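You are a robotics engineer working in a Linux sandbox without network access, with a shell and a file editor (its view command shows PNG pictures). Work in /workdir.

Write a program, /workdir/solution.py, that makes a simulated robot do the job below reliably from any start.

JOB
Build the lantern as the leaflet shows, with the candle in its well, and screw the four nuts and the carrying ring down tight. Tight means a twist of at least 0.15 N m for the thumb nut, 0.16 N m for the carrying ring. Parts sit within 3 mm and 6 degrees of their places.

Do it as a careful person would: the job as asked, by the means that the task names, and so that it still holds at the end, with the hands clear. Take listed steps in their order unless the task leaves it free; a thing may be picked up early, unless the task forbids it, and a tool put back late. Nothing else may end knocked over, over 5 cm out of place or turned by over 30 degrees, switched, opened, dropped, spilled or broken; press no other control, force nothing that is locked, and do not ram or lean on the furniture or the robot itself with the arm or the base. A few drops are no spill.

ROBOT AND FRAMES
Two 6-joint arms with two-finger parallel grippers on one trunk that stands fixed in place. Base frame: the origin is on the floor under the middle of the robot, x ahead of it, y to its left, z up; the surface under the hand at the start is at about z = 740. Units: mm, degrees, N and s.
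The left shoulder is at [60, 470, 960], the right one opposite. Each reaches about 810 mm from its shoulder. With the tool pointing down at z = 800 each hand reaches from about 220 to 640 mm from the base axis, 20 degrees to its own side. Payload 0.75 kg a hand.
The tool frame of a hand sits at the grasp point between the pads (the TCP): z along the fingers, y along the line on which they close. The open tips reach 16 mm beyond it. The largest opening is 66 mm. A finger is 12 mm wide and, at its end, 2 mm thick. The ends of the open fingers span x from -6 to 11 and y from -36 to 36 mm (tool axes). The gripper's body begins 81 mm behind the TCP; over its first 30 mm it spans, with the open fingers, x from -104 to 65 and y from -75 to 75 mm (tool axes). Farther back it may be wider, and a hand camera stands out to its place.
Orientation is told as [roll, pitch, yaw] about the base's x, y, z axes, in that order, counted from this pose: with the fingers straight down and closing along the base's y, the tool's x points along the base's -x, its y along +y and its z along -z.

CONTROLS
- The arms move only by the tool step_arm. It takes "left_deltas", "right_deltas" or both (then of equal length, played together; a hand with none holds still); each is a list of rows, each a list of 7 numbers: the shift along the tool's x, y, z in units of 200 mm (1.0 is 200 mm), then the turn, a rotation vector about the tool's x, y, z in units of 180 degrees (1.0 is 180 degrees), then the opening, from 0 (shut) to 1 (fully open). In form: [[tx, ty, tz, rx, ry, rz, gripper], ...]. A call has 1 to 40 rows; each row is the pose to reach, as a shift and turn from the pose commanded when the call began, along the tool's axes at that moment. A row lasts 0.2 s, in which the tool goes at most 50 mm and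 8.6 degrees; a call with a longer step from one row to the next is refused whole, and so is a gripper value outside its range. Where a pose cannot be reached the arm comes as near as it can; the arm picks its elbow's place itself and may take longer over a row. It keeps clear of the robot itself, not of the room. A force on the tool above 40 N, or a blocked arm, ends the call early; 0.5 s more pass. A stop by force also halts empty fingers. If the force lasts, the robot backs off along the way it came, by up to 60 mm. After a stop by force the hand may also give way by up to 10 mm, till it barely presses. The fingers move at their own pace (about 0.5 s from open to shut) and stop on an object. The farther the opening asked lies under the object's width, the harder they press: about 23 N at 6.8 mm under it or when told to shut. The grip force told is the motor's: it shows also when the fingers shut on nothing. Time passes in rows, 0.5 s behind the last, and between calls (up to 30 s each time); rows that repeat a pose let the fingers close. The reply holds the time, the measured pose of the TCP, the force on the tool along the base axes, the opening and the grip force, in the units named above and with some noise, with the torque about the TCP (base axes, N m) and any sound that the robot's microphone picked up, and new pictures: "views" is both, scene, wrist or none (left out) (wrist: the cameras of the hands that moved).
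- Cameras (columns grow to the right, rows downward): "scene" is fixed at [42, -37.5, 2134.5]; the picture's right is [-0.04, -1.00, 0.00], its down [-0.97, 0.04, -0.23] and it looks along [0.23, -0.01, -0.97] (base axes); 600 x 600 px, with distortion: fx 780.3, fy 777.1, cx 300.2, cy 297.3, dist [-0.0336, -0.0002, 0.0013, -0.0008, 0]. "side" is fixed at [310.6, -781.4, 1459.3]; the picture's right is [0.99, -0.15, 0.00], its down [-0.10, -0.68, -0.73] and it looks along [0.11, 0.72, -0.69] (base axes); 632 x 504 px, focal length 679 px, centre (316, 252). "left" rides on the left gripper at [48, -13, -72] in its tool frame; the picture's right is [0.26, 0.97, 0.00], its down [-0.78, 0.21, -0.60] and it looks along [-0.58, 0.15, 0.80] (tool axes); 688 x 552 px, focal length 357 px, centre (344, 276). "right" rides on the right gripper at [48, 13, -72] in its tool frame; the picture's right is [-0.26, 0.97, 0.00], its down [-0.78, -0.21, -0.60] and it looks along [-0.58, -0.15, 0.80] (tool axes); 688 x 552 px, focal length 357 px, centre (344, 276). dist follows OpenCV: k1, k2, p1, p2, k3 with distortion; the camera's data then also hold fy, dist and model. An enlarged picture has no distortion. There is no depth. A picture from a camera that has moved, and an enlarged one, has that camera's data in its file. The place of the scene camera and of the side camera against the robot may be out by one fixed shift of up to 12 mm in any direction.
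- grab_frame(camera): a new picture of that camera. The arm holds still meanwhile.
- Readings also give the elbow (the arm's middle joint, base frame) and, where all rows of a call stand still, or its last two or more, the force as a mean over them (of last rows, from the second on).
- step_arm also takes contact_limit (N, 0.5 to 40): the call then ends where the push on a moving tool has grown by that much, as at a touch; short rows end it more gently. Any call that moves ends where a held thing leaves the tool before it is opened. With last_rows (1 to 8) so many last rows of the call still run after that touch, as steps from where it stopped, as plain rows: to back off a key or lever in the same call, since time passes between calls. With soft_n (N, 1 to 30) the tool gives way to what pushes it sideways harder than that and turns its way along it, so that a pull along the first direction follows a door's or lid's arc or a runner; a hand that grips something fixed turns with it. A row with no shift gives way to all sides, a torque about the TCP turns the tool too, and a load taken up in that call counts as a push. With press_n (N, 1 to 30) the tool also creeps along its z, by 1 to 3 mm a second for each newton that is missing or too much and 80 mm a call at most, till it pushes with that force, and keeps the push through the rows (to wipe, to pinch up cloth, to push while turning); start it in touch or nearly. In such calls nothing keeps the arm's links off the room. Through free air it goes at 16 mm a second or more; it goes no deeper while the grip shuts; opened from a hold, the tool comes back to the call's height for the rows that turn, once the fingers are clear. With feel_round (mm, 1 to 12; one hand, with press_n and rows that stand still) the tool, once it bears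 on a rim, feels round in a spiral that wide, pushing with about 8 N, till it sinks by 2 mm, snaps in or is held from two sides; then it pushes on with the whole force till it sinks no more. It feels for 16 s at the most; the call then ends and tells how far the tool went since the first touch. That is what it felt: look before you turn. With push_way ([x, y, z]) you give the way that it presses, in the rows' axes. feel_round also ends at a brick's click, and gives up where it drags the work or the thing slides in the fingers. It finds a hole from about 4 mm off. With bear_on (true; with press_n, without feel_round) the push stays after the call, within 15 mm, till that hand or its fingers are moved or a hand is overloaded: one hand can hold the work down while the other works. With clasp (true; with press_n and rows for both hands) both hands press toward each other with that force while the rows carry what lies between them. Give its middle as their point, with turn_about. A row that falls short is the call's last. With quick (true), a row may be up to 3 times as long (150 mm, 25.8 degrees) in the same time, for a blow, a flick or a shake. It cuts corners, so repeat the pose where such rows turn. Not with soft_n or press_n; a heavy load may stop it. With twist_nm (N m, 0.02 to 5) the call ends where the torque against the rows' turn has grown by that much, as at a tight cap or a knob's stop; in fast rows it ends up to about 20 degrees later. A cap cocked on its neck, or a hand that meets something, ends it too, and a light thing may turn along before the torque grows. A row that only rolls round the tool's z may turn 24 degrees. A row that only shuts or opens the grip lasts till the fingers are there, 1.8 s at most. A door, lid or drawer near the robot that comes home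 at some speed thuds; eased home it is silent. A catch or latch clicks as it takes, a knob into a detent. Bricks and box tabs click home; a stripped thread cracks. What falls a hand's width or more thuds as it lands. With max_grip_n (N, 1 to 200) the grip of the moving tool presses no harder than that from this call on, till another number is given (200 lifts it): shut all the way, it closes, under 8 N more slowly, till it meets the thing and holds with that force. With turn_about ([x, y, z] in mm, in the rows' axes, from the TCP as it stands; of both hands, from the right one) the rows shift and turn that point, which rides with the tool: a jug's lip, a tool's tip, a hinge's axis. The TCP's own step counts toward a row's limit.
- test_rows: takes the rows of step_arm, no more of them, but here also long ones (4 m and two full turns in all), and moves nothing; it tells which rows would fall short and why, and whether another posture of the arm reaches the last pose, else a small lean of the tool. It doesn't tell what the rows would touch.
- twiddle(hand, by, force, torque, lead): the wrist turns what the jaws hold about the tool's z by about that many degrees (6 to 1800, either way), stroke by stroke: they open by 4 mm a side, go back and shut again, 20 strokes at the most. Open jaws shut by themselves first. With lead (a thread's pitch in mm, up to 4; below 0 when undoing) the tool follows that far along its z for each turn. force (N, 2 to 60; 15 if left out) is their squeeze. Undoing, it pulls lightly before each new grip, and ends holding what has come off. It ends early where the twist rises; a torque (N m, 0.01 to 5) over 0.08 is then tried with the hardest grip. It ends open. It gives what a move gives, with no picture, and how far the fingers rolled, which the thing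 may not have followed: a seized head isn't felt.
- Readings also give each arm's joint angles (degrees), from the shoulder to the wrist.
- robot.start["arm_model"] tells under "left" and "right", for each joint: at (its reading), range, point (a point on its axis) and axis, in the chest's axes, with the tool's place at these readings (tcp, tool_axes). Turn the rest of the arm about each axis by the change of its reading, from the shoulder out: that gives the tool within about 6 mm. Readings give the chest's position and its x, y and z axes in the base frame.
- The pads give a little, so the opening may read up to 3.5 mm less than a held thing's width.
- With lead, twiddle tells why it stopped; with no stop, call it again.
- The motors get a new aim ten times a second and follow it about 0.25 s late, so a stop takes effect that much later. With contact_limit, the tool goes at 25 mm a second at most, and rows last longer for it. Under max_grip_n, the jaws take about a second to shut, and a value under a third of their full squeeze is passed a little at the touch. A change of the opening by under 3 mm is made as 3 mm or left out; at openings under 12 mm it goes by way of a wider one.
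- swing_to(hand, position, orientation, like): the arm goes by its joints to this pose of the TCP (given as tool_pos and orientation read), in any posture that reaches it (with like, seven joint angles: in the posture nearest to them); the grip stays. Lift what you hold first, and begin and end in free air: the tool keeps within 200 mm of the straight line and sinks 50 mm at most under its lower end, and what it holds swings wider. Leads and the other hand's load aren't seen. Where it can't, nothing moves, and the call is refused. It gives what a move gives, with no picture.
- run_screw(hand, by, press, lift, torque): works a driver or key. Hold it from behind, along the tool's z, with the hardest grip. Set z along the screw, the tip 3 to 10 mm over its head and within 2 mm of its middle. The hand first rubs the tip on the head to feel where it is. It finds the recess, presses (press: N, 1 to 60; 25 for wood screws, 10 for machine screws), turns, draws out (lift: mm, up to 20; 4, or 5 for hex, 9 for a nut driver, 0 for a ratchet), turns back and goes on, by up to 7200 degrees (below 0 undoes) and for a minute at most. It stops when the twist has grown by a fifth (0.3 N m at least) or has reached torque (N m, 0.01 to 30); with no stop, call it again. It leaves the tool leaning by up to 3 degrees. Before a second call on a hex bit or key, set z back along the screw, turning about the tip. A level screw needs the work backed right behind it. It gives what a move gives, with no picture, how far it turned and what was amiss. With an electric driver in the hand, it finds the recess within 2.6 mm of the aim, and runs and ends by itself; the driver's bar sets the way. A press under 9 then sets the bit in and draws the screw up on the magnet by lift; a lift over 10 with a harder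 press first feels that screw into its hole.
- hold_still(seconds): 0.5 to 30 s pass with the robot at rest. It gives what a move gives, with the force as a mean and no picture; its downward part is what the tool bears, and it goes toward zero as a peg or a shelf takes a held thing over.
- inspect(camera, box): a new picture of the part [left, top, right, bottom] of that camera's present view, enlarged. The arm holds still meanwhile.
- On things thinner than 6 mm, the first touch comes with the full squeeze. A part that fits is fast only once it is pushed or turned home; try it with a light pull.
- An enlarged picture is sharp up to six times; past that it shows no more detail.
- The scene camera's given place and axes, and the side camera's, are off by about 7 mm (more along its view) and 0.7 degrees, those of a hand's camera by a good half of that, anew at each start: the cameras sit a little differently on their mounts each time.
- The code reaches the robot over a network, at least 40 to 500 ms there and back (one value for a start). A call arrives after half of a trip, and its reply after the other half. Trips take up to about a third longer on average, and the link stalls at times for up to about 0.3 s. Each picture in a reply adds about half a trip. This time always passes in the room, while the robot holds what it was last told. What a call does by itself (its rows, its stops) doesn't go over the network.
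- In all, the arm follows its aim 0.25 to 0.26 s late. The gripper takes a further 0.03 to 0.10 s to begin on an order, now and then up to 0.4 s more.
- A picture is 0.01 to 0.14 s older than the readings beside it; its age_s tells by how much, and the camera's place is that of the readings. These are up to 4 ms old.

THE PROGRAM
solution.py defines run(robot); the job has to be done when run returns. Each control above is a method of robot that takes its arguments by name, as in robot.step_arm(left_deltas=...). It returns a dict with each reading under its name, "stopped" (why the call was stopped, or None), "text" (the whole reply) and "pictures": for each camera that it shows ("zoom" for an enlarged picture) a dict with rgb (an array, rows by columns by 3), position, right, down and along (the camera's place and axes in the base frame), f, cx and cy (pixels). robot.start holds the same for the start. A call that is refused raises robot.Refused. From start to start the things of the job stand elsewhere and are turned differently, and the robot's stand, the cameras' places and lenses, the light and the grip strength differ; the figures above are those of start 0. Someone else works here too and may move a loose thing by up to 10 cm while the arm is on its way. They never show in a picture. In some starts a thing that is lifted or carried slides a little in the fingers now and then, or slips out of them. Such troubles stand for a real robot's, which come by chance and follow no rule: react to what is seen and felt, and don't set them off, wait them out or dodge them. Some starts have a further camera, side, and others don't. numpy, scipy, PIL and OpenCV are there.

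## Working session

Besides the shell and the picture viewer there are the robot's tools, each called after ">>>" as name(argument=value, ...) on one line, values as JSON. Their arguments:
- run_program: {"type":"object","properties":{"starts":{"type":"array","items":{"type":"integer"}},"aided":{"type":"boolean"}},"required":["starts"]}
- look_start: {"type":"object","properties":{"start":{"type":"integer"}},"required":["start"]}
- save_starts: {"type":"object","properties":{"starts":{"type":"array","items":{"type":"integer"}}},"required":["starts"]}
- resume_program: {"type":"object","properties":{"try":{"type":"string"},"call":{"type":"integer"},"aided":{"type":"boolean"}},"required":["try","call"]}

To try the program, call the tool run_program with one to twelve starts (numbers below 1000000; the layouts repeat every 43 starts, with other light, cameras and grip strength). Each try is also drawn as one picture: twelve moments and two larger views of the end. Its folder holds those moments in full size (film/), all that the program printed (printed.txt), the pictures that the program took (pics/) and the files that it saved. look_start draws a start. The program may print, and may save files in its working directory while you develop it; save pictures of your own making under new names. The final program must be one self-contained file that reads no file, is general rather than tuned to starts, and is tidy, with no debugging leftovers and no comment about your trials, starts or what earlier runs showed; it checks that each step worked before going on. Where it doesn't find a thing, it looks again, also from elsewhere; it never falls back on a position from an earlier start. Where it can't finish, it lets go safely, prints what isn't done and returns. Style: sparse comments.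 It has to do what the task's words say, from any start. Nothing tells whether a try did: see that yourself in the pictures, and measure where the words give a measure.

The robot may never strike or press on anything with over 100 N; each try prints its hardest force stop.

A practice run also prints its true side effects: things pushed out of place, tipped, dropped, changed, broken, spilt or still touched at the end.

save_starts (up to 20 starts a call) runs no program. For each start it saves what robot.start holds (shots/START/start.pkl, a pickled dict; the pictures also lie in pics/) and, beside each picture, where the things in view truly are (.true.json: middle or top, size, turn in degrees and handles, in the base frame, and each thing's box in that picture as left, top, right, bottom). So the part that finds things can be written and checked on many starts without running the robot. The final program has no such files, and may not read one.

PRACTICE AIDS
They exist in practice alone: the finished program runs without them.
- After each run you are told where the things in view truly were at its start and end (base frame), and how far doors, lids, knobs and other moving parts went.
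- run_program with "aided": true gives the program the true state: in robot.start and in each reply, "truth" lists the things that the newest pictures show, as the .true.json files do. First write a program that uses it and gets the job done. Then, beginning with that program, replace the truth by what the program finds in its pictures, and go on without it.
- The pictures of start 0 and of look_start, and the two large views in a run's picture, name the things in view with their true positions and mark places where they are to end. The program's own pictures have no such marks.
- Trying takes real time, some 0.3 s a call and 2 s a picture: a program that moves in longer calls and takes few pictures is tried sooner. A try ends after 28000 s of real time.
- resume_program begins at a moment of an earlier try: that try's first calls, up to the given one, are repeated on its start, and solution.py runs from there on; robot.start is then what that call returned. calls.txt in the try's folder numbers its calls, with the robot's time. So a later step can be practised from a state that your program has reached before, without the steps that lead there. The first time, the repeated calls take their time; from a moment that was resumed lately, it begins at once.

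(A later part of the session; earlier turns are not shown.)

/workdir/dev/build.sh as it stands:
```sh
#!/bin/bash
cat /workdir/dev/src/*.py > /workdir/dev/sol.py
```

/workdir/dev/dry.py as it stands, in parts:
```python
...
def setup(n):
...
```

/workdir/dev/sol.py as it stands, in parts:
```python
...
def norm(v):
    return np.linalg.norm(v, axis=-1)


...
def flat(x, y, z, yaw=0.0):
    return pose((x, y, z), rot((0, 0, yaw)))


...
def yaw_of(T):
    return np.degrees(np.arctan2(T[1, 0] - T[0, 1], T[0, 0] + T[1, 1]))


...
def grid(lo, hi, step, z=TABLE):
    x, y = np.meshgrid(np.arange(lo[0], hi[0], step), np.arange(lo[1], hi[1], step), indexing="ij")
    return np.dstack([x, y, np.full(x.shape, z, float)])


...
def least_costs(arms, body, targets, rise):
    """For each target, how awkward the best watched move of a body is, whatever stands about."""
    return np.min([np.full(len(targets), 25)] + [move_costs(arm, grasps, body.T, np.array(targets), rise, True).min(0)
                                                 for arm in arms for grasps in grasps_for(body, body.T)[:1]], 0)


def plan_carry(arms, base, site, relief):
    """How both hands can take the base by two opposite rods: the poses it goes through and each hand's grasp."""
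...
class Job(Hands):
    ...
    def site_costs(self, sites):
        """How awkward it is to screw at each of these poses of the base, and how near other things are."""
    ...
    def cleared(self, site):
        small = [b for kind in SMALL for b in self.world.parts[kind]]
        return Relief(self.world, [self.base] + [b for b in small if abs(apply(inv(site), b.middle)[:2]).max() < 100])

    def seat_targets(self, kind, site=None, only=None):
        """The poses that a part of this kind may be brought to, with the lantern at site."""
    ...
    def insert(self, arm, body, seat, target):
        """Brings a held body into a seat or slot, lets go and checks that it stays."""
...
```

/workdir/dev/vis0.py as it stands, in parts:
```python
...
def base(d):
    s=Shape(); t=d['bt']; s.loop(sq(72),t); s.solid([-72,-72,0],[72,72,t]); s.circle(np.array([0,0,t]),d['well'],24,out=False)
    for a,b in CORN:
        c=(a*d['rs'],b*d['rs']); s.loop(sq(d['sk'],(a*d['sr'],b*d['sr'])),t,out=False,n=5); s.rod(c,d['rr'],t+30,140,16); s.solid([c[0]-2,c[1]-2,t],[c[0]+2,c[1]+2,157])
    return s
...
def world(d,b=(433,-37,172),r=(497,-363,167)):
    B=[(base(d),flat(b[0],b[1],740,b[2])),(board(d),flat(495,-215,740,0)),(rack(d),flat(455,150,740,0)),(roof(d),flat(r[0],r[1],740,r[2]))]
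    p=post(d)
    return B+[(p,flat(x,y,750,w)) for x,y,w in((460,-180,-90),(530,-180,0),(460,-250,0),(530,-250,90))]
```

```bash
cd /workdir; cat > /tmp/cs.py <<'E'
import sys; sys.path.insert(0,'/workdir/dev')
from dry import *
for n in map(int,sys.argv[1:]):
    s=self=setup(n)
    here = self.base.T
    places = grid((240, here[1, 3] - 140), (480, here[1, 3] + 140), 10).reshape(-1, 3)
    sites = np.array([here] + [flat(*p, yaw) for p in places for yaw in range(0, 90, 15)])
    costs = self.site_costs(sites) + norm(sites[:, :3, 3] - here[:3, 3]) / 120 - 5 * (np.arange(len(sites)) == 0)
    picked = [k for k in np.argsort(costs)[:600:4] if costs[k] < 500]
    sites, costs = sites[picked], costs[picked]; parts=[costs.copy()]
    for kind in ("post", "pane", "roof"):
        targets = [T for site in sites for T in self.seat_targets(kind, site)]
        bodies = self.world.parts[kind]
        table = np.array([least_costs(self.arms, body, targets, self.seats[kind][0].entry + 12) for body in bodies])
        table = table.reshape(len(bodies), len(sites), len(bodies), -1).min(3).transpose(1, 0, 2)
        c=np.array([0.7 * t[linear_sum_assignment(t)].sum() for t in table]); parts.append(c); costs=costs+c
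    print(n,'here',here[:2,3],yaw_of(here))
    for k in np.argsort(costs)[:6]:
        carry = plan_carry(self.arms, self.base, sites[k], self.cleared(sites[k]))[0] if picked[k] else 5
        print(picked[k],sites[k][:2,3],round(yaw_of(sites[k])),np.array([p[k] for p in parts]),round(costs[k],1),round(carry,1))
E
python3 /tmp/cs.py 36 27 10 19
```

```text
36 here [322. -68.] -61.0
0 [322. -68.] -61 [-4.58  1.27 10.14  0.19] 7.0 5
1123 [300. -18.] 0 [1.65 2.   3.42 0.07] 7.1 4.7
943 [290. -38.] 0 [0.49 1.45 5.26 0.07] 7.3 4.7
1285 [310. -28.] 0 [0.63 1.84 4.89 0.08] 7.4 4.7
966 [290.  -8.] 75 [3.22 2.12 2.23 0.  ] 7.6 5.5
972 [290.   2.] 75 [3.45 2.34 1.99 0.01] 7.8 5.5
27 here [318. -13.] 54.0
0 [318. -13.] 54 [-0.38  3.43  3.92  0.07] 7.0 5
1272 [310.  -3.] 75 [1.14 3.73 2.37 0.18] 7.4 4.7
1099 [300.  -3.] 0 [0.82 3.93 2.54 0.21] 7.5 5.7
769 [280.   7.] 0 [2.27 3.85 1.63 0.22] 8.0 5.7
1098 [300. -13.] 75 [1.95 3.31 2.59 0.15] 8.0 4.7
1104 [300.  -3.] 75 [2.18 3.53 2.18 0.16] 8.1 4.7
10 here [ 358. -222.] 94.0
0 [ 358. -222.] 94 [-4.    0.83  3.61  0.2 ] 0.6 5
2263 [ 370. -232.] 0 [0.13 0.83 3.59 0.21] 4.8 6.5
1758 [ 340. -242.] 75 [0.22 0.87 3.57 0.13] 4.8 6.9
2087 [ 360. -252.] 60 [0.25 0.88 3.59 0.07] 4.8 8.5
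1589 [ 330. -242.] 60 [0.29 0.89 3.6  0.05] 4.8 7.6
2258 [ 370. -242.] 15 [0.19 0.8  3.71 0.14] 4.8 7.9
19 here [ 319. -122.] 69.0
0 [ 319. -122.] 69 [-5.    0.89 12.23  0.09] 8.2 5
949 [290. -82.] 0 [1.91 0.92 7.06 0.16] 10.1 5.0
1105 [ 300. -102.] 0 [ 0.23  0.87 10.11  0.17] 11.4 5.0
1279 [310. -92.] 0 [1.76 0.94 8.65 0.17] 11.5 5.0
781 [280. -82.] 0 [3.67 0.9  6.87 0.15] 11.6 5.0
1273 [ 310. -102.] 0 [ 0.18  0.89 10.4   0.18] 11.7 5.0
```

```bash
cd /workdir; sed -i 's/\/ 120 - 5 \* (np.arange/\/ 120 - 3.5 * (np.arange/' dev/src/80_job.py; bash dev/build.sh; cp -r dev/src dev/src_v6; python3 dev/dry.py 36 27 19; cat solution.py
```

```text
36: B300,-18,0 c5 z76+0 z84+10 z76+0 z76+0 10s
27: B290,-3,0 c6 z76+0 z76+0 z76+0 z76+0 f-ring 13s
19: f-candle pane:r8/22 z84+10 pane:r10/31 z84+20 pane:l7/22 z84+10 z84+10 13s
import sys; sys.path.insert(0,'/workdir/dev')
from hj import *
def run(robot):
    D.left=10
    finish(begin(robot))
```

>>> run_program(starts=[7,38,36,28,40,12,30,14], aided=true)

```text
start 7: the program ran to its end; ended at 3265 s after 1812 calls; force stops 0; side effects: none; picture: runs/032_start7/film.png
truly, at the start (base frame, mm): lantern base middle [471.0, 101.0, 819.0], turned 14.0 degrees; grooved corner post middle [560.0, -80.0, 810.0], turned -90.0 degrees; lantern pane middle [480.0, 250.0, 803.0], turned -90.0 degrees; grooved corner post middle [630.0, -80.0, 810.0], turned 0.0 degrees; lantern pane middle [530.0, 250.0, 803.0], turned -90.0 degrees; grooved corner post middle [560.0, -150.0, 810.0], turned 0.0 degrees; lantern pane middle [580.0, 250.0, 803.0], turned -90.0 degrees; grooved corner post middle [630.0, -150.0, 810.0], turned 90.0 degrees; lantern pane middle [630.0, 250.0, 803.0], turned -90.0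 degrees; flameless pillar candle middle [647.0, 124.0, 778.0], turned -161.0 degrees; lantern roof middle [672.0, -277.0, 774.0], turned -91.0 degrees; copper cowl middle [389.0, 287.0, 748.0], turned 2.0 degrees; thumb nut middle [399.0, -177.0, 746.0], turned -128.0 degrees; thumb nut middle [601.0, 51.0, 746.0], turned 150.0 degrees; thumb nut middle [571.0, -240.0, 746.0], turned -95.0 degrees; thumb nut middle [446.0, -235.0, 746.0], turned 88.0 degrees
truly, at the end (base frame, mm): lantern base middle [378.0, 94.0, 819.0], turned 42.0 degrees; grooved corner post middle [383.0, 165.0, 819.0], turned -138.0 degrees; lantern pane middle [416.0, 127.0, 821.0], turned -49.0 degrees; grooved corner post middle [374.0, 23.0, 819.0], turned 42.0 degrees; lantern pane middle [341.0, 60.0, 821.0], turned -48.0 degrees; grooved corner post middle [308.0, 98.0, 819.0], turned -48.0 degrees; lantern pane middle [345.0, 131.0, 821.0], turned -138.0 degrees; grooved corner post middle [449.0, 89.0, 819.0], turned 132.0 degrees; lantern pane middle [412.0, 56.0, 821.0], turned -139.0 degrees; flameless pillar candle middle [379.0, 94.0, 797.0], turned -63.0 degrees; lantern roof middle [378.0, 95.0, 913.0], turned -49.0 degrees; copper cowl middle [377.0, 95.0, 931.0], turned -23.0 degrees; thumb nut middle [449.0, 90.0, 893.0], turned 148.0 degrees; thumb nut middle [382.0, 164.0, 893.0], turned 74.0 degrees; thumb nut middle [374.0, 23.0, 893.0], turned -85.0 degrees; thumb nut middle [307.0, 98.0, 893.0], turned 82.0 degrees
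#195 t382 trouble in lower: the post did not go home
#499 t1008 trouble in install: the nut does not sit in its place
#1007 t1882 trouble in screw: the nut did not come tight
#1360 t2474 trouble in screw: the nut did not come tight
The lantern is built.
DONE t3265 [0.18, 0.22, 0.24, 0.21, 0.22, 0.18, 0.23, 0.23, 0.27, 0.24, 0.26, 0.25]

start 38: the program ran to its end; ended at 2741 s after 1793 calls; force stops 0; side effects: none; picture: runs/032_start38/film.png
truly, at the start (base frame, mm): lantern base middle [483.0, -8.0, 819.0], turned -62.0 degrees; grooved corner post middle [460.0, -180.0, 810.0], turned -90.0 degrees; lantern pane middle [380.0, 150.0, 803.0], turned -90.0 degrees; grooved corner post middle [530.0, -180.0, 810.0], turned 0.0 degrees; lantern pane middle [430.0, 150.0, 803.0], turned -90.0 degrees; grooved corner post middle [460.0, -250.0, 810.0], turned 0.0 degrees; lantern pane middle [480.0, 150.0, 803.0], turned -90.0 degrees; grooved corner post middle [530.0, -250.0, 810.0], turned 90.0 degrees; lantern pane middle [530.0, 150.0, 803.0], turned -90.0 degrees; flameless pillar candle middle [503.0, 337.0, 778.0], turned 121.0 degrees; lantern roof middle [489.0, -370.0, 774.0], turned -12.0 degrees; copper cowl middle [266.0, 277.0, 748.0], turned 77.0 degrees; thumb nut middle [260.0, -118.0, 746.0], turned -28.0 degrees; thumb nut middle [350.0, -248.0, 746.0], turned 100.0 degrees; thumb nut middle [312.0, 22.0, 746.0], turned -127.0 degrees; thumb nut middle [305.0, 85.0, 746.0], turned 75.0 degrees
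truly, at the end (base frame, mm): lantern base middle [328.0, -4.0, 819.0], turned -88.0 degrees; grooved corner post middle [277.0, 45.0, 819.0], turned -89.0 degrees; lantern pane middle [330.0, -54.0, 821.0], turned -178.0 degrees; grooved corner post middle [380.0, -52.0, 819.0], turned 92.0 degrees; lantern pane middle [327.0, 46.0, 821.0], turned -178.0 degrees; grooved corner post middle [377.0, 48.0, 819.0], turned -178.0 degrees; flameless pillar candle middle [329.0, -4.0, 797.0], turned 77.0 degrees; lantern roof middle [329.0, -3.0, 913.0], turned 2.0 degrees; copper cowl middle [330.0, -3.0, 931.0], turned 63.0 degrees; thumb nut middle [380.0, -52.0, 893.0], turned -43.0 degrees; thumb nut middle [284.0, 31.0, 897.0], turned -166.0 degrees; thumb nut middle [280.0, -55.0, 893.0], turned -161.0 degrees; thumb nut middle [377.0, 48.0, 893.0], turned 47.0 degrees; carrying ring middle [315.0, -182.0, 748.0], turned -71.0 degrees; bow-tie wedge middle [475.0, -600.0, 747.0], turned -45.0 degrees; bow-tie wedge middle [545.0, -600.0, 747.0], turned 30.0 degrees
#221 t378 trouble in install: the post does not sit in its place
#387 t692 trouble in install: the roof is not where it was
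#702 t1161 trouble in install: the arm was stopped on its way
#1213 t1896 trouble in ferry: the nut cannot be brought to its place
#1239 t1956 trouble in install: the nut is not where it was
#1361 t2134 trouble in search: the nut was not found
#1483 t2309 trouble in search: the nut was not found
#1605 t2484 trouble in search: the nut was not found
#1710 t2635 trouble in install: the nut is not where it was
#1793 t2740 trouble in install: the nut is not where it was
stopped

start 36: the program ran to its end; ended at 2083 s after 1259 calls; force stops 0; side effects: none; picture: runs/032_start36/film.png
truly, at the start (base frame, mm): lantern base middle [322.0, -68.0, 819.0], turned -61.0 degrees; grooved corner post middle [460.0, -180.0, 810.0], turned -90.0 degrees; lantern pane middle [380.0, 150.0, 803.0], turned -90.0 degrees; grooved corner post middle [530.0, -180.0, 810.0], turned 0.0 degrees; lantern pane middle [430.0, 150.0, 803.0], turned -90.0 degrees; grooved corner post middle [460.0, -250.0, 810.0], turned 0.0 degrees; lantern pane middle [480.0, 150.0, 803.0], turned -90.0 degrees; grooved corner post middle [530.0, -250.0, 810.0], turned 90.0 degrees; lantern pane middle [530.0, 150.0, 803.0], turned -90.0 degrees; flameless pillar candle middle [364.0, 276.0, 778.0], turned -57.0 degrees; lantern roof middle [477.0, -407.0, 774.0], turned 111.0 degrees; copper cowl middle [258.0, 292.0, 748.0], turned 55.0 degrees; thumb nut middle [477.0, 32.0, 746.0], turned -76.0 degrees; thumb nut middle [570.0, -252.0, 746.0], turned -36.0 degrees; thumb nut middle [453.0, -33.0, 746.0], turned -79.0 degrees; thumb nut middle [302.0, -340.0, 746.0], turned 170.0 degrees
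truly, at the end (base frame, mm): lantern base middle [282.0, -7.0, 819.0], turned -95.0 degrees; grooved corner post middle [237.0, 47.0, 819.0], turned -94.0 degrees; lantern pane middle [278.0, -57.0, 821.0], turned 175.0 degrees; grooved corner post middle [228.0, -52.0, 819.0], turned -5.0 degrees; lantern pane middle [232.0, -2.0, 821.0], turned -95.0 degrees; grooved corner post middle [328.0, -61.0, 819.0], turned 86.0 degrees; lantern pane middle [287.0, 43.0, 821.0], turned 175.0 degrees; grooved corner post middle [337.0, 38.0, 819.0], turned 175.0 degrees; lantern pane middle [332.0, -11.0, 821.0], turned -96.0 degrees; flameless pillar candle middle [281.0, -8.0, 797.0], turned -92.0 degrees; lantern roof middle [283.0, -6.0, 913.0], turned 174.0 degrees; copper cowl middle [282.0, -7.0, 931.0], turned 38.0 degrees; thumb nut middle [337.0, 39.0, 893.0], turned -101.0 degrees; thumb nut middle [228.0, -52.0, 893.0], turned -38.0 degrees; thumb nut middle [237.0, 48.0, 893.0], turned -74.0 degrees; thumb nut middle [328.0, -61.0, 893.0], turned 178.0 degrees
The lantern is built.
DONE t2083 [0.24, 0.23, 0.26, 0.25, 0.24, 0.25, 0.27]

start 28: the program ran to its end; ended at 823 s after 561 calls; force stops 1, the hardest at 46 N; side effects: none; picture: runs/032_start28/film.png
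truly, at the start (base frame, mm): lantern base middle [432.0, -126.0, 819.0], turned 112.0 degrees; grooved corner post middle [560.0, -280.0, 810.0], turned -90.0 degrees; lantern pane middle [480.0, 50.0, 803.0], turned -90.0 degrees; grooved corner post middle [630.0, -280.0, 810.0], turned 0.0 degrees; lantern pane middle [530.0, 50.0, 803.0], turned -90.0 degrees; grooved corner post middle [560.0, -350.0, 810.0], turned 0.0 degrees; lantern pane middle [580.0, 50.0, 803.0], turned -90.0 degrees; grooved corner post middle [630.0, -350.0, 810.0], turned 90.0 degrees; lantern pane middle [630.0, 50.0, 803.0], turned -90.0 degrees; flameless pillar candle middle [342.0, 102.0, 778.0], turned 6.0 degrees; lantern roof middle [615.0, -472.0, 774.0], turned -5.0 degrees; copper cowl middle [461.0, 261.0, 748.0], turned 69.0 degrees; thumb nut middle [376.0, -282.0, 746.0], turned -86.0 degrees; thumb nut middle [660.0, -123.0, 746.0], turned 91.0 degrees; thumb nut middle [333.0, -272.0, 746.0], turned 5.0 degrees; thumb nut middle [680.0, -169.0, 746.0], turned -146.0 degrees
truly, at the end (base frame, mm): lantern base middle [406.0, -130.0, 819.0], turned 78.0 degrees; grooved corner post middle [367.0, -70.0, 819.0], turned -102.0 degrees; lantern pane middle [455.0, -140.0, 821.0], turned -102.0 degrees; grooved corner post middle [347.0, -168.0, 819.0], turned -10.0 degrees; lantern pane middle [417.0, -81.0, 821.0], turned -13.0 degrees; grooved corner post middle [444.0, -189.0, 819.0], turned 78.0 degrees; lantern pane middle [357.0, -119.0, 821.0], turned -102.0 degrees; grooved corner post middle [466.0, -91.0, 819.0], turned 167.0 degrees; lantern pane middle [517.0, 11.0, 761.0], turned -82.0 degrees; flameless pillar candle middle [407.0, -131.0, 797.0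], turned 38.0 degrees; lantern roof middle [615.0, -472.0, 774.0], turned -5.0 degrees; copper cowl middle [461.0, 261.0, 748.0], turned 69.0 degrees; thumb nut middle [376.0, -282.0, 746.0], turned -86.0 degrees; thumb nut middle [660.0, -123.0, 746.0], turned 91.0 degrees; thumb nut middle [333.0, -272.0, 746.0], turned 5.0 degrees; thumb nut middle [680.0, -169.0, 746.0], turned -146.0 degrees
#350 t571 trouble in ferry: the pane was not grasped
#363 t595 trouble in ferry: the pane was not grasped
#376 t620 trouble in ferry: the arm was stopped on its way
#378 t623 trouble in put_back: the pane is not in the fingers
#411 t659 trouble in ferry: the pane cannot be brought to its place
#441 t691 trouble in ferry: the pane cannot be brought to its place
#471 t724 trouble in ferry: the pane cannot be brought to its place
#501 t757 trouble in ferry: the pane cannot be brought to its place
#531 t791 trouble in ferry: the pane cannot be brought to its place
#561 t823 trouble in ferry: the pane cannot be brought to its place
stopped

start 40: the program ran to its end; ended at 2408 s after 1329 calls; force stops 0; side effects: none; picture: runs/032_start40/film.png
truly, at the start (base frame, mm): lantern base middle [492.0, -115.0, 819.0], turned -9.0 degrees; grooved corner post middle [460.0, -280.0, 810.0], turned -90.0 degrees; lantern pane middle [380.0, 50.0, 803.0], turned -90.0 degrees; grooved corner post middle [530.0, -280.0, 810.0], turned 0.0 degrees; lantern pane middle [430.0, 50.0, 803.0], turned -90.0 degrees; grooved corner post middle [460.0, -350.0, 810.0], turned 0.0 degrees; lantern pane middle [480.0, 50.0, 803.0], turned -90.0 degrees; grooved corner post middle [530.0, -350.0, 810.0], turned 90.0 degrees; lantern pane middle [530.0, 50.0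, 803.0], turned -90.0 degrees; flameless pillar candle middle [313.0, 203.0, 778.0], turned -103.0 degrees; lantern roof middle [549.0, -475.0, 774.0], turned 39.0 degrees; copper cowl middle [412.0, 213.0, 748.0], turned 109.0 degrees; thumb nut middle [335.0, -33.0, 746.0], turned -88.0 degrees; thumb nut middle [314.0, -166.0, 746.0], turned 85.0 degrees; thumb nut middle [252.0, -242.0, 746.0], turned -111.0 degrees; thumb nut middle [435.0, -238.0, 746.0], turned -13.0 degrees
truly, at the end (base frame, mm): lantern base middle [322.0, -123.0, 819.0], turned -16.0 degrees; grooved corner post middle [287.0, -62.0, 819.0], turned -106.0 degrees; lantern pane middle [370.0, -136.0, 821.0], turned -106.0 degrees; grooved corner post middle [260.0, -158.0, 819.0], turned -16.0 degrees; lantern pane middle [308.0, -171.0, 821.0], turned -16.0 degrees; grooved corner post middle [356.0, -185.0, 819.0], turned 74.0 degrees; lantern pane middle [274.0, -110.0, 821.0], turned -106.0 degrees; grooved corner post middle [383.0, -89.0, 819.0], turned 164.0 degrees; lantern pane middle [335.0, -75.0, 821.0], turned -16.0 degrees; flameless pillar candle middle [320.0, -123.0, 797.0], turned -149.0 degrees; lantern roof middle [322.0, -123.0, 913.0], turned 74.0 degrees; copper cowl middle [322.0, -124.0, 931.0], turned -179.0 degrees; thumb nut middle [356.0, -185.0, 893.0], turned -119.0 degrees; thumb nut middle [383.0, -88.0, 893.0], turned 66.0 degrees; thumb nut middle [260.0, -158.0, 893.0], turned -74.0 degrees; thumb nut middle [287.0, -61.0, 893.0], turned 0.0 degrees
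#196 t370 trouble in install: the post was not seen in the hand
#456 t898 trouble in install: the arm was stopped on its way
The lantern is built.
DONE t2408 [0.24, 0.24, 0.25, 0.24, 0.24]

start 12: the program ran to its end; ended at 1889 s after 1186 calls; force stops 0; side effects: none; picture: runs/032_start12/film.png
truly, at the start (base frame, mm): lantern base middle [386.0, -39.0, 819.0], turned -32.0 degrees; grooved corner post middle [460.0, -180.0, 810.0], turned -90.0 degrees; lantern pane middle [380.0, 150.0, 803.0], turned -90.0 degrees; grooved corner post middle [530.0, -180.0, 810.0], turned 0.0 degrees; lantern pane middle [430.0, 150.0, 803.0], turned -90.0 degrees; grooved corner post middle [460.0, -250.0, 810.0], turned 0.0 degrees; lantern pane middle [480.0, 150.0, 803.0], turned -90.0 degrees; grooved corner post middle [530.0, -250.0, 810.0], turned 90.0 degrees; lantern pane middle [530.0, 150.0, 803.0], turned -90.0 degrees; flameless pillar candle middle [388.0, 375.0, 778.0], turned 19.0 degrees; lantern roof middle [568.0, -393.0, 774.0], turned -81.0 degrees; copper cowl middle [246.0, 108.0, 748.0], turned 175.0 degrees; thumb nut middle [535.0, -19.0, 746.0], turned -175.0 degrees; thumb nut middle [553.0, 30.0, 746.0], turned 38.0 degrees; thumb nut middle [228.0, -145.0, 746.0], turned 57.0 degrees; thumb nut middle [287.0, -240.0, 746.0], turned -100.0 degrees
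truly, at the end (base frame, mm): lantern base middle [287.0, -28.0, 819.0], turned -3.0 degrees; grooved corner post middle [240.0, 25.0, 819.0], turned -93.0 degrees; lantern pane middle [284.0, -78.0, 821.0], turned -3.0 degrees; grooved corner post middle [234.0, -75.0, 819.0], turned -3.0 degrees; lantern pane middle [237.0, -26.0, 821.0], turned -93.0 degrees; grooved corner post middle [334.0, -81.0, 819.0], turned 87.0 degrees; lantern pane middle [290.0, 22.0, 821.0], turned 177.0 degrees; grooved corner post middle [340.0, 19.0, 819.0], turned 177.0 degrees; lantern pane middle [336.0, -30.0, 821.0], turned -93.0 degrees; flameless pillar candle middle [288.0, -28.0, 797.0], turned -30.0 degrees; lantern roof middle [287.0, -27.0, 913.0], turned -3.0 degrees; copper cowl middle [287.0, -27.0, 931.0], turned 172.0 degrees; thumb nut middle [340.0, 19.0, 893.0], turned -149.0 degrees; thumb nut middle [234.0, -75.0, 893.0], turned 3.0 degrees; thumb nut middle [240.0, 25.0, 893.0], turned -103.0 degrees; thumb nut middle [334.0, -81.0, 893.0], turned -105.0 degrees
The lantern is built.
DONE t1889 [0.26, 0.24, 0.25, 0.26, 0.32]

start 30: the program ran to its end; ended at 2184 s after 1259 calls; force stops 0; side effects: none; picture: runs/032_start30/film.png
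truly, at the start (base frame, mm): lantern base middle [384.0, -32.0, 819.0], turned -78.0 degrees; grooved corner post middle [460.0, -180.0, 810.0], turned -90.0 degrees; lantern pane middle [380.0, 150.0, 803.0], turned -90.0 degrees; grooved corner post middle [530.0, -180.0, 810.0], turned 0.0 degrees; lantern pane middle [430.0, 150.0, 803.0], turned -90.0 degrees; grooved corner post middle [460.0, -250.0, 810.0], turned 0.0 degrees; lantern pane middle [480.0, 150.0, 803.0], turned -90.0 degrees; grooved corner post middle [530.0, -250.0, 810.0], turned 90.0 degrees; lantern pane middle [530.0, 150.0, 803.0], turned -90.0 degrees; flameless pillar candle middle [590.0, 17.0, 778.0], turned -101.0 degrees; lantern roof middle [397.0, -372.0, 774.0], turned 14.0 degrees; copper cowl middle [456.0, 272.0, 748.0], turned 3.0 degrees; thumb nut middle [292.0, 177.0, 746.0], turned 119.0 degrees; thumb nut middle [326.0, -222.0, 746.0], turned -88.0 degrees; thumb nut middle [533.0, -20.0, 746.0], turned -110.0 degrees; thumb nut middle [508.0, -322.0, 746.0], turned 173.0 degrees
truly, at the end (base frame, mm): lantern base middle [308.0, -33.0, 819.0], turned -118.0 degrees; grooved corner post middle [288.0, 34.0, 819.0], turned -118.0 degrees; lantern pane middle [264.0, -10.0, 821.0], turned -118.0 degrees; grooved corner post middle [241.0, -54.0, 819.0], turned -28.0 degrees; lantern pane middle [285.0, -78.0, 821.0], turned 152.0 degrees; grooved corner post middle [329.0, -101.0, 819.0], turned 62.0 degrees; lantern pane middle [331.0, 10.0, 821.0], turned -28.0 degrees; grooved corner post middle [376.0, -13.0, 819.0], turned 152.0 degrees; lantern pane middle [352.0, -57.0, 821.0], turned -118.0 degrees; flameless pillar candle middle [308.0, -33.0, 797.0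], turned -69.0 degrees; lantern roof middle [309.0, -33.0, 913.0], turned 62.0 degrees; copper cowl middle [309.0, -33.0, 931.0], turned -53.0 degrees; thumb nut middle [287.0, 34.0, 893.0], turned 79.0 degrees; thumb nut middle [329.0, -101.0, 893.0], turned -106.0 degrees; thumb nut middle [376.0, -13.0, 893.0], turned -82.0 degrees; thumb nut middle [241.0, -54.0, 893.0], turned -170.0 degrees
#402 t740 trouble in install: the cowl is not where it was
The lantern is built.
DONE t2184 [0.24, 0.26, 0.23, 0.26, 0.25, 0.3]

start 14: the program ran to its end; ended at 4356 s after 2188 calls; force stops 0; side effects: none; picture: runs/032_start14/film.png
truly, at the start (base frame, mm): lantern base middle [545.0, 80.0, 819.0], turned -85.0 degrees; grooved corner post middle [510.0, -80.0, 810.0], turned -90.0 degrees; lantern pane middle [430.0, 250.0, 803.0], turned -90.0 degrees; grooved corner post middle [580.0, -80.0, 810.0], turned 0.0 degrees; lantern pane middle [480.0, 250.0, 803.0], turned -90.0 degrees; grooved corner post middle [510.0, -150.0, 810.0], turned 0.0 degrees; lantern pane middle [530.0, 250.0, 803.0], turned -90.0 degrees; grooved corner post middle [580.0, -150.0, 810.0], turned 90.0 degrees; lantern pane middle [580.0, 250.0, 803.0], turned -90.0 degrees; flameless pillar candle middle [368.0, 162.0, 778.0], turned -91.0 degrees; lantern roof middle [402.0, -198.0, 774.0], turned -80.0 degrees; copper cowl middle [527.0, 401.0, 748.0], turned -67.0 degrees; thumb nut middle [299.0, 177.0, 746.0], turned 121.0 degrees; thumb nut middle [414.0, 48.0, 746.0], turned 15.0 degrees; thumb nut middle [281.0, 104.0, 746.0], turned 137.0 degrees; thumb nut middle [319.0, 56.0, 746.0], turned 138.0 degrees
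truly, at the end (base frame, mm): lantern base middle [318.0, -18.0, 819.0], turned -95.0 degrees; lantern pane middle [268.0, -12.0, 821.0], turned -96.0 degrees; grooved corner post middle [263.0, -62.0, 819.0], turned -6.0 degrees; lantern pane middle [312.0, -68.0, 821.0], turned 174.0 degrees; grooved corner post middle [363.0, -73.0, 819.0], turned 85.0 degrees; lantern pane middle [323.0, 32.0, 821.0], turned 174.0 degrees; grooved corner post middle [373.0, 27.0, 819.0], turned 174.0 degrees; lantern pane middle [367.0, -22.0, 821.0], turned -96.0 degrees; flameless pillar candle middle [318.0, -19.0, 797.0], turned -114.0 degrees; lantern roof middle [318.0, -18.0, 913.0], turned -96.0 degrees; copper cowl middle [318.0, -17.0, 931.0], turned -134.0 degrees; thumb nut middle [263.0, -63.0, 893.0], turned 67.0 degrees; thumb nut middle [373.0, 27.0, 893.0], turned -44.0 degrees; thumb nut middle [353.0, -46.0, 897.0], turned -151.0 degrees; thumb nut middle [273.0, 37.0, 893.0], turned 103.0 degrees; carrying ring middle [620.0, -191.0, 749.0], turned -170.0 degrees
#230 t514 trouble in install: the post does not sit in its place
#1211 t2420 trouble in install: the nut is not where it was
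#1334 t2666 trouble in search: the nut was not found
#1456 t2906 trouble in search: the nut was not found
#1578 t3149 trouble in search: the nut was not found
#1700 t3390 trouble in search: the nut was not found
#1822 t3632 trouble in search: the nut was not found
#1944 t3873 trouble in search: the nut was not found
#2066 t4113 trouble in search: the nut was not found
#2188 t4354 trouble in search: the nut was not found
stopped
```

```bash
cd /workdir; cat dev/lg | head -30; for s in 7 38 14 28 40 30; do echo == $s; grep -n "TROUBLE" runs/032_start$s/log.txt | head -12; done
```

```text
#!/bin/bash
# lg RUN [from] [to] [-s]: log without step lines (or with, -s), between call numbers
awk -v a=${2:-0} -v b=${3:-99999} -v s=$4 '/^#[0-9]/{n=substr($1,2)+0; if(s&&n>=a&&n<=b){$2="";print}; next} n>=a&&n<=b{ sub(/^ +/,""); print (s?"":n" ") $0}' /workdir/runs/$1/log.txt | sed -E 's/, /,/g; s/\.0([],])/\1/g' | cut -c1-${W:-200}
== 7
207:      TROUBLE the post did not go home
589:  TROUBLE the nut does not sit in its place
1121:  TROUBLE the nut did not come tight
1490:  TROUBLE the nut did not come tight
== 38
243:  TROUBLE the post does not sit in its place
458:  TROUBLE the roof is not where it was
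801:  TROUBLE the arm was stopped on its way
1327:    TROUBLE the nut cannot be brought to its place
1355:  TROUBLE the nut is not where it was
1478:    TROUBLE the nut was not found
1601:    TROUBLE the nut was not found
1724:    TROUBLE the nut was not found
1832:  TROUBLE the nut is not where it was
1918:  TROUBLE the nut is not where it was
== 14
255:  TROUBLE the post does not sit in its place
1323:  TROUBLE the nut is not where it was
1447:    TROUBLE the nut was not found
1570:    TROUBLE the nut was not found
1693:    TROUBLE the nut was not found
1816:    TROUBLE the nut was not found
1939:    TROUBLE the nut was not found
2062:    TROUBLE the nut was not found
2185:    TROUBLE the nut was not found
2308:    TROUBLE the nut was not found
== 28
407:    TROUBLE the pane was not grasped
425:    TROUBLE the pane was not grasped
444:    TROUBLE the arm was stopped on its way
452:      TROUBLE the pane is not in the fingers
482:    TROUBLE the pane cannot be brought to its place
506:    TROUBLE the pane cannot be brought to its place
530:    TROUBLE the pane cannot be brought to its place
554:    TROUBLE the pane cannot be brought to its place
578:    TROUBLE the pane cannot be brought to its place
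602:    TROUBLE the pane cannot be brought to its place
== 40
209:  TROUBLE the post was not seen in the hand
535:  TROUBLE the arm was stopped on its way
== 30
472:  TROUBLE the cowl is not where it was
```

```bash
cd /workdir; W=210 dev/lg 032_start14 1165 1215
```

```text
1188 TIGHTEN 0.235
1191 LOOK r v1192 base+:0.79/73 nut:0.73/55(s18) | miss [1.3,1.3,-0.9,1.1,-0.2,0] true [263,-63,893] z887.0 y67 t0 B[318,-18,819] y-95 t0
1193 CHECKPOINT 1193 t2372.1 nut
1193 > install nut
1193 > search 
1193 PLAN nut left cost 7.3 tilt 22/22 camz 0.37 w20.5 spot [0,0,9] to [361,-73,893]
1195 LOOK l v1196 base+:0.76/58 nut:0.90/40 | at [280.6,103.3,746.5] y-0 true [281,104,746] z740.0 y137 t0
1203 LOOK l v1204 base+:0.60/97 nut:0.83/36 | miss [1.1,-0.8,13.6,1.3,-0.8,-0] true [363,-72,910] z903.0 y-151 t1 B[318,-18,819] y-95 t0
1203 > enter left nut nut
1206 LOOK l v1207 base+:0.77/96 nut:0.86/37 | miss [1.6,2,6.7,0.7,-0.4,-0] true [362,-70,904] z897.0 y-151 t1 B[318,-18,819] y-95 t0
1210 LOOK l v1211 base+:0.69/123 nut:0.17/40! | miss [1.3,2.8,6.3,0.6,-0.6,0] true [353,-46,897] z885.0 y-151 t158
1210 DISCOVER nut False [320,-39,750]
1210 TROUBLE the nut is not where it was
1210 > recover
1210 > free_hands
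1213 > install nut
1213 > search 
1213 DISCOVER nut False [370,-44,746]
1213 DISCOVER nut False [248,13,750]
```

```bash
cd /workdir; W=260 dev/lg 032_start14 1193 1211 -s; dev/mv 032_start14 3 0.7 1204 1207 1211; ls runs/032_start14 | head; ls runs/032_start14/pics | wc -l
```

```text
#1193  R 5r [-3.7,0.8,-46,-0.2,-0.1,-0.3,31] -> t2372.1 [253.5,-62.9,966.7] [-0.3,-2.3,161.3] F[-0.1,0.3,-2.2] M[0.08,0.04,0] gap 31.0 g0.0
CHECKPOINT 1193 t2372.1 nut
> install nut
> search 
PLAN nut left cost 7.3 tilt 22/22 camz 0.37 w20.5 spot [0,0,9] to [361,-73,893]
#1194  R 29r [63.5,601,-161.3,-13.1,-13.9,-177.2,31] -> t2379.1 [126,-659.4,1111.9] [-5.5,-6.2,-20] F[0.7,-1.1,1.1] M[0,0.01,-0.02] gap 31.0 g0.0
#1195  L 29r [73.9,-599.4,256.4,13.1,28.8,-50.7,38.5] -> t2385.9 [280.8,114.8,785.8] [0,21.2,72.1] F[0.5,-0.4,1.2] M[0.05,0.08,-0.07] gap 38.9 g0.1
LOOK l v1196 base+:0.76/58 nut:0.90/40 | at [280.6,103.3,746.5] y-0 true [281,104,746] z740.0 y137 t0
#1197  L 3r [-8.9,-2.8,20.4,0.5,0.4,-0.2,38.5] -> t2388.9 [281.4,114.2,763.4] [-0.2,21.7,71.9] F[0.3,-0.1,1.5] M[0.06,0.04,-0.05] gap 38.9 g0.0
#1198  L 2r [3,-1.9,2.6,0.5,0.2,0.4,38.5] -> t2390.3 [281.2,114.6,759.5] [-0.2,21.5,72] F[-0.7,1.4,1.2] M[0.04,0.07,-0.04] gap 38.9 g0.1
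#1199  L 2r [4.8,-4.3,-5.3,1,0.6,0.3,38.5] -> t2391.7 [281.5,112.5,760] [-0.6,21.8,72] F[1,-0.5,-1.4] M[0.03,0.04,-0.04] gap 38.9 g0.2
#1200  L 2r [0,0,0,0,0,0,0] -> t2393.3 [282.3,112.3,760.1] [-0.9,21.8,71.9] F[0.32,-0.25,-0.21] M[0.02,0.08,-0.04] gap 18.8 g26.9
#1201  L 3r [8.4,-0.2,-23.1,0.2,-0,-0.1,0] -> t2395.0 [283.2,111.9,783] [-1.2,21.7,71.7] F[2.4,-1.5,-2.8] M[-0.03,-0.05,0.06] gap 18.8 g27.3
#1202  L 35r [178,-108.1,-165.4,19.9,11.9,-153.5,0] -> t2403.2 [349.6,-16.3,1011.4] [15.5,-3.8,-130.9] F[-3,3.5,-2] M[-0.09,-0.02,-0.01] gap 18.8 g26.9
#1203  L 16r [-26,14.9,86.9,-0.6,9.6,88.5,0] -> t2407.4 [359.3,-65.9,923.9] [-2.2,21.1,141.2] F[2.4,-4.7,-1] M[0.08,0.06,-0.01] gap 18.8 g27.3
LOOK l v1204 base+:0.60/97 nut:0.83/36 | miss [1.1,-0.8,13.6,1.3,-0.8,-0] true [363,-72,910] z903.0 y-151 t1 B[318,-18,819] y-95 t0
> enter left nut nut
#1205  L 2r [1.9,0.5,-4.8,-0.6,1.6,-0.3,0] -> t2410.1 [358.9,-66.3,925] [-1.6,22.2,141.5] F[2.6,-5,0] M[0.07,0.01,-0.01] gap 18.8 g26.7
#1206  L 16r [-11.9,-3.4,23.2,0.9,-2,0.1,0] -> t2414.4 [357.9,-64.7,917.5] [-1.7,22.3,141.4] F[-0.2,-2,3] M[0.04,0.03,0.01] gap 18.8 g27.6
LOOK l v1207 base+:0.77/96 nut:0.86/37 | miss [1.6,2,6.7,0.7,-0.4,-0] true [362,-70,904] z897.0 y-151 t1 B[318,-18,819] y-95 t0
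#1208  L 1r [3.4,0.3,-6,-0.3,0.7,-0,0] -> t2416.6 [357.9,-64.4,917.5] [-1.8,22.2,141.2] F[-1.3,2.6,0.8] M[-0.08,-0.07,-0.04] gap 18.8 g27.3
#1209  L 2r [0,0,0,0,0,0,30.5] -> t2418.2 [358,-64.5,917.5] [-1.7,22.3,141.3] F[0.48,-1.03,0.44] M[0.05,0.05,0] gap 30.7 g0.1
#1210  L 3r [17,-1,-41.3,-0.7,1.4,-0,30.5] -> t2419.9 [357.7,-63.6,945.8] [-1.8,22.1,141.2] F[0.5,-0.8,-1.8] M[-0.01,-0.02,-0.04] gap 30.7 g0.1
LOOK l v1211 base+:0.69/123 nut:0.17/40! | miss [1.3,2.8,6.3,0.6,-0.6,0] true [353,-46,897] z885.0 y-151 t158
DISCOVER nut False [320,-39,750]
TROUBLE the nut is not where it was
> recover
> free_hands
calls.txt
ck1193.pkl
ck135.pkl
ck161.pkl
ck184.pkl
ck235.pkl
ck255.pkl
ck281.pkl
ck309.pkl
ck341.pkl
1654
```

View /workdir/view/a.png

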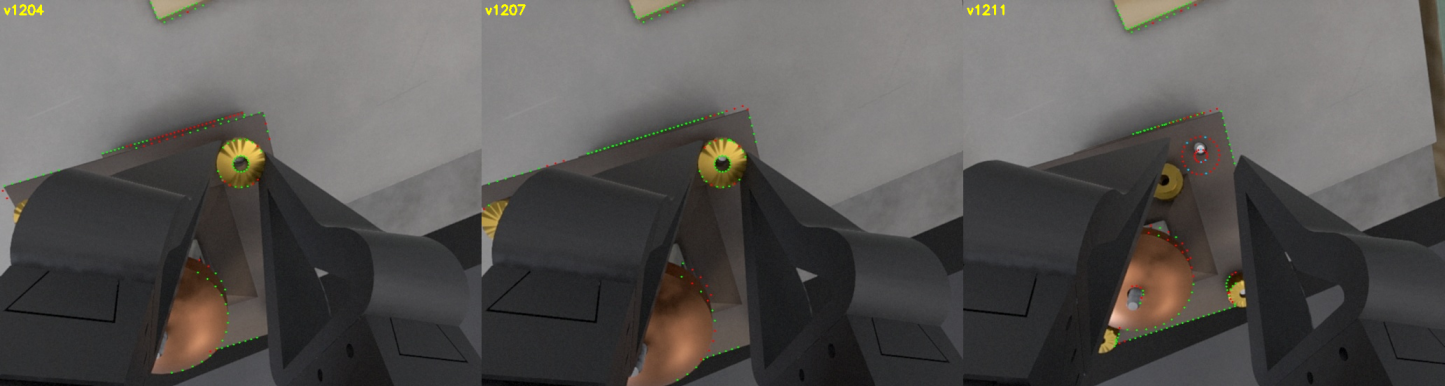

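```bash
cd /workdir; W=210 dev/lg 032_start38 1170 1240; echo; W=210 dev/lg 032_start7 480 530
```

```text
1208 TIGHTEN 0.215
1211 LOOK r v1212 base+:0.77/189 nut:0.78/54 | miss [-0.3,0.1,-1.8,1,-0.5,0] true [380,-52,893] z887.0 y-43 t0 B[328,-4,819] y-88 t0
1213 CHECKPOINT 1213 t1895.5 nut
1213 > install nut
1213 > search 
1213 > ferry nut
1213 TROUBLE the nut cannot be brought to its place
1213 > recover
1213 > free_hands
1214 > install nut
1214 > search 
1214 DISCOVER nut False [380,-225,750] nut:0.29/58!
1214 DISCOVER nut True [368,-231,747] nut:0.50/28! nut:0.75/57
1214 PLAN nut right cost 1.0 tilt 0/0 camz 0.00 w20.5 spot [0,0,7] to [268,42,893]
1223 LOOK r v1224 nut:0.65/55 | at [368.3,-233.3,746.5] y-0 true [380,-231,746] z740.0 y116 t180
1230 LOOK r v1231 base+:0.62/205 nut:0.57/42 | miss [-3.8,-1,11.6,-1.4,0.3,0] true [274,43,908] z901.0 y148 t179 B[328,-4,819] y-88 t0
1230 > enter right nut nut
1234 LOOK r v1235 base+:0.72/189 nut:0.63/43 | miss [-0.6,-2.6,7.3,-0.4,0.3,0] true [278,43,904] z897.0 y147 t179 B[328,-4,819] y-88 t0
1238 LOOK r v1239 base+:0.69/219 nut:0.33/54! | miss [-0.4,-2.6,7.1,-0.5,0.3,-0] true [284,31,897] z883.0 y-166 t90
1238 DISCOVER nut False [322,-38,750]
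1238 TROUBLE the nut is not where it was
1238 > recover
1238 > free_hands
1240 > install nut
1240 > search 
1240 DISCOVER nut False [292,50,750]
1240 DISCOVER nut False [282,-85,750]

481 LOOK r v482 nut:0.80/50 | at [396,-181.2,746.5] y0 true [399,-177,746] z740.0 y-128 t0
487 LOOK r v488 base+:0.86/124 nut:0.88/41 | miss [-1.7,-0.2,21.5,-0,-1.8,0] true [456,98,917] z911.0 y179 t1 B[387,90,819] y52 t0
487 > enter right nut nut
492 LOOK r v493 base+:0.80/132 nut:0.85/41 | miss [2.2,-1.5,7.5,0.1,-0.4,0] true [458,94,904] z897.0 y179 t1 B[387,90,819] y52 t0
494 LOOK r v495 base+:0.85/123 nut:0.89/38 | miss [-1.7,0,5.4,6.5,8.3,0] true [457,96,902] z894.0 y-166 t9 B[387,90,819] y52 t0
498 LOOK r v499 base+:0.91/144 nut:0.82/40 | miss [-3.4,2.1,1.4,5.9,7.8,0] true [458,98,899] z893.0 y-168 t0
498 TROUBLE the nut does not sit in its place
498 > recover
498 > free_hands
500 > install nut
500 > search 
500 PLAN nut left cost 3.2 tilt 12/22 camz 0.37 w20.5 spot [0,0,7] to [456,93,893]
503 LOOK l v504 base+:0.70/111 nut:0.76/46 | miss [-3.3,1.9,1.3,6.1,8.2,0] true [458,98,899] z893.0 y-168 t0
509 LOOK l v510 base+:0.78/104(s17) nut:0.76/34 | miss [3.9,-4.8,21.5,-0.4,-1.1,0] true [458,95,920] z911.0 y-166 t11 B[387,92,819] y53 t0
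509 > enter left nut nut
512 LOOK l v513 base+:0.80/79 nut:0.68/34 | miss [-1.1,-2.7,5.4,-0.1,0.8,0] true [457,102,904] z895.0 y-167 t9 B[387,92,819] y53 t0
516 LOOK l v517 base+:0.74/130 nut:0.83/46 | miss [-1,-1.1,3.3,0.1,1.1,0] true [457,102,899] z893.0 y-165 t0
516 CHECKPOINT 517 t1044.5 nut
516 > screw nut
518 LOOK l v519 base+:0.69/300 nut:0.83/54 | miss [-1,-0.7,3.8,0.1,-0,-0] true [457,102,899] z893.0 y-165 t0
528 LOOK l v529 base+:0.66/242 nut:0.78/55 | miss [-1.1,0.2,3.3,-0.1,-0.3,0] true [457,104,899] z892.0 y-122 t0 B[387,93,819] y54 t0
```

```bash
cd /workdir; W=170 dev/lg 032_start38 0 1213 | grep -v "LOOK\|^[0-9]* > \(search\|enter\|lower\)" | head -90; grep "nut" runs/032_start38/log.txt | grep LOOK | head -5
```

```text
 > survey
1 DISCOVER base True [481,-21,818] base:0.87/412
1 DISCOVER rack True [453,140,750] rack+:0.89/1151
1 DISCOVER board True [487,-225,758] board+:0.91/633
1 DISCOVER roof True [479,-380,774] roof:0.96/274
1 DISCOVER candle True [496,335,778] candle:0.98/90
1 DISCOVER cowl True [258,275,748] cowl:0.98/63
1 DISCOVER nut True [249,-122,746] nut:0.95/40
1 DISCOVER nut True [302,20,746] nut:0.72/53
1 DISCOVER nut True [338,-252,746] nut:0.75/55
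1 DISCOVER nut True [294,82,746] nut:0.81/54
1 DISCOVER ring True [304,-186,749] ring:0.94/132
1 > calibrate left
29 > calibrate right
39 CHECKPOINT 41 t58.8 prep
39 > make_room
39 > ferry nut
39 PLAN nut right cost 0.2 tilt 0/0 camz 0.00 w20.5 spot [0,0,7] to [287,-232,740]
47 > set_down right nut 
54 > ferry nut
54 PLAN nut left cost 0.5 tilt 0/0 camz 0.00 w20.5 spot [0,0,7] to [371,296,740]
62 > set_down left nut 
69 > move_base
85 ! right hand out of reach,approached as far as the arm can: row 32 (row 32: joint 6 at its end (1 is at the shoulder); short by 4.0 mm and 1.0 degrees)
89 ! right hand out of reach,approached as far as the arm can: row 1 (row 1: joint 6 at its end (1 is at the shoulder); short by 1.0 mm and 4.0 degrees)
90 ! right hand out of reach,approached as far as the arm can: row 1 (row 1: joint 6 at its end (1 is at the shoulder); short by 1.0 mm and 6.0 degrees)
92 ! right hand out of reach,approached as far as the arm can: row 6 (row 6: joint 6 at its end (1 is at the shoulder); short by 12.0 mm and 1.0 degrees)
92 CHECKPOINT 94 t159.6 prep
92 > install post
92 PLAN post right cost 2.1 tilt 0/0 camz 0.00 w22 spot [0,0,78] to [373,-47,759]
120 CHECKPOINT 121 t212.9 post
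120 > install post
120 PLAN post right cost 1.6 tilt 0/0 camz 0.00 w22 spot [0,0,62] to [259,36,759]
154 CHECKPOINT 155 t274.7 post
154 > install post
154 PLAN post right cost 4.4 tilt 22/22 camz 0.37 w22 spot [0,0,78] to [357,49,759]
220 TROUBLE the post does not sit in its place
220 > recover
220 > free_hands
223 > install post
223 PLAN post left cost 1.4 tilt 1/0 camz 0.00 w22 spot [0,0,62] to [356,45,759]
226 CHECKPOINT 227 t395.1 post
226 > install post
226 PLAN post right cost 1.4 tilt 0/0 camz 0.00 w22 spot [0,0,62] to [265,-64,759]
251 CHECKPOINT 252 t446.8 post
251 > install candle
251 PLAN candle left cost 1.2 tilt 0/0 camz -0.00 w44 spot [0,0,42] to [310,-6,759]
271 CHECKPOINT 272 t484.8 candle
271 > install pane
271 PLAN pane left cost 0.3 tilt 0/0 camz -0.00 w3 spot [0,0,76] to [260,-10,764]
279 > stand_by left  
300 CHECKPOINT 302 t531.2 pane
300 > install pane
300 PLAN pane left cost 5.7 tilt 22/22 camz 0.37 w3 spot [0,0,84] to [313,-56,764]
310 > stand_by left  
328 CHECKPOINT 330 t581.0 pane
328 > install pane
328 PLAN pane left cost 0.5 tilt 0/0 camz -0.00 w3 spot [0,0,76] to [307,44,764]
339 > stand_by left  
355 CHECKPOINT 357 t630.5 pane
355 > install pane
355 PLAN pane left cost 1.6 tilt 12/12 camz -0.21 w3 spot [0,0,76] to [360,-3,764]
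365 > stand_by left  
382 CHECKPOINT 384 t680.8 pane
382 > install roof
382 PLAN roof right cost 0.3 tilt 0/0 camz 0.00 w34 spot [0,0,27] to [311,-6,879]
386 DISCOVER roof True [421,-378,774] roof:0.99/130
386 TROUBLE the roof is not where it was
386 > install roof
386 PLAN roof right cost 0.2 tilt 0/0 camz 0.00 w34 spot [0,0,27] to [311,-6,879]
394 > peek right roof roof
408 CHECKPOINT 409 t724.4 roof
408 > install cowl
408 PLAN cowl left cost 1.3 tilt 0/0 camz -0.00 w54 spot [0,0,4] to [310,-6,923]
430 CHECKPOINT 431 t762.2 cowl
430 > install nut
430 PLAN nut right cost 0.7 tilt 0/0 camz 0.00 w20.5 spot [0,0,7] to [263,-60,893]
463 CHECKPOINT 464 t816.6 nut
463 > screw nut
539 ! stopped in row 27 (right hand): the torque grew by the amount asked; the commanded pose is now the measured one
613 TIGHTEN 0.215
690 TIGHTEN 0.235
695 CHECKPOINT 695 t1149.3 nut
695 > install nut
695 PLAN nut right cost 0.0 tilt 0/0 camz 0.00 w20.5 spot [0,0,7] to [362,-59,893]
702 ! heard: thud | stopped in row 7 (right hand): the held thing left the tool; the commanded pose is now the measured one
702 TROUBLE the arm was stopped on its way
702 > recover
702 > free_hands
706 > install nut
    LOOK r v43 base:0.95/19 nut:0.80/54 | at [301.5, 19.7, 746.5] y0 true [312.0, 22.0, 746.0] z740.0 y-127 t0
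      LOOK r v49 nut:0.82/40 | at [288.0, -228.7, 773.9] y-30 true [300.0, -226.0, 775.0] z768.0 y-157 t1
      LOOK r v55 base:0.98/45 nut:0.80/54 | at [286.0, -232.6, 746.5] y-30 true [297.0, -229.0, 746.0] z740.0 y-156 t0
    LOOK l v58 base:0.96/123 nut:0.80/55 | at [297.9, 82.4, 746.5] y0 true [305.0, 85.0, 746.0] z740.0 y75 t0
      LOOK l v64 nut:0.83/48 | at [372.1, 295.6, 773.0] y30 true [376.0, 298.0, 774.0] z767.0 y106 t1
```

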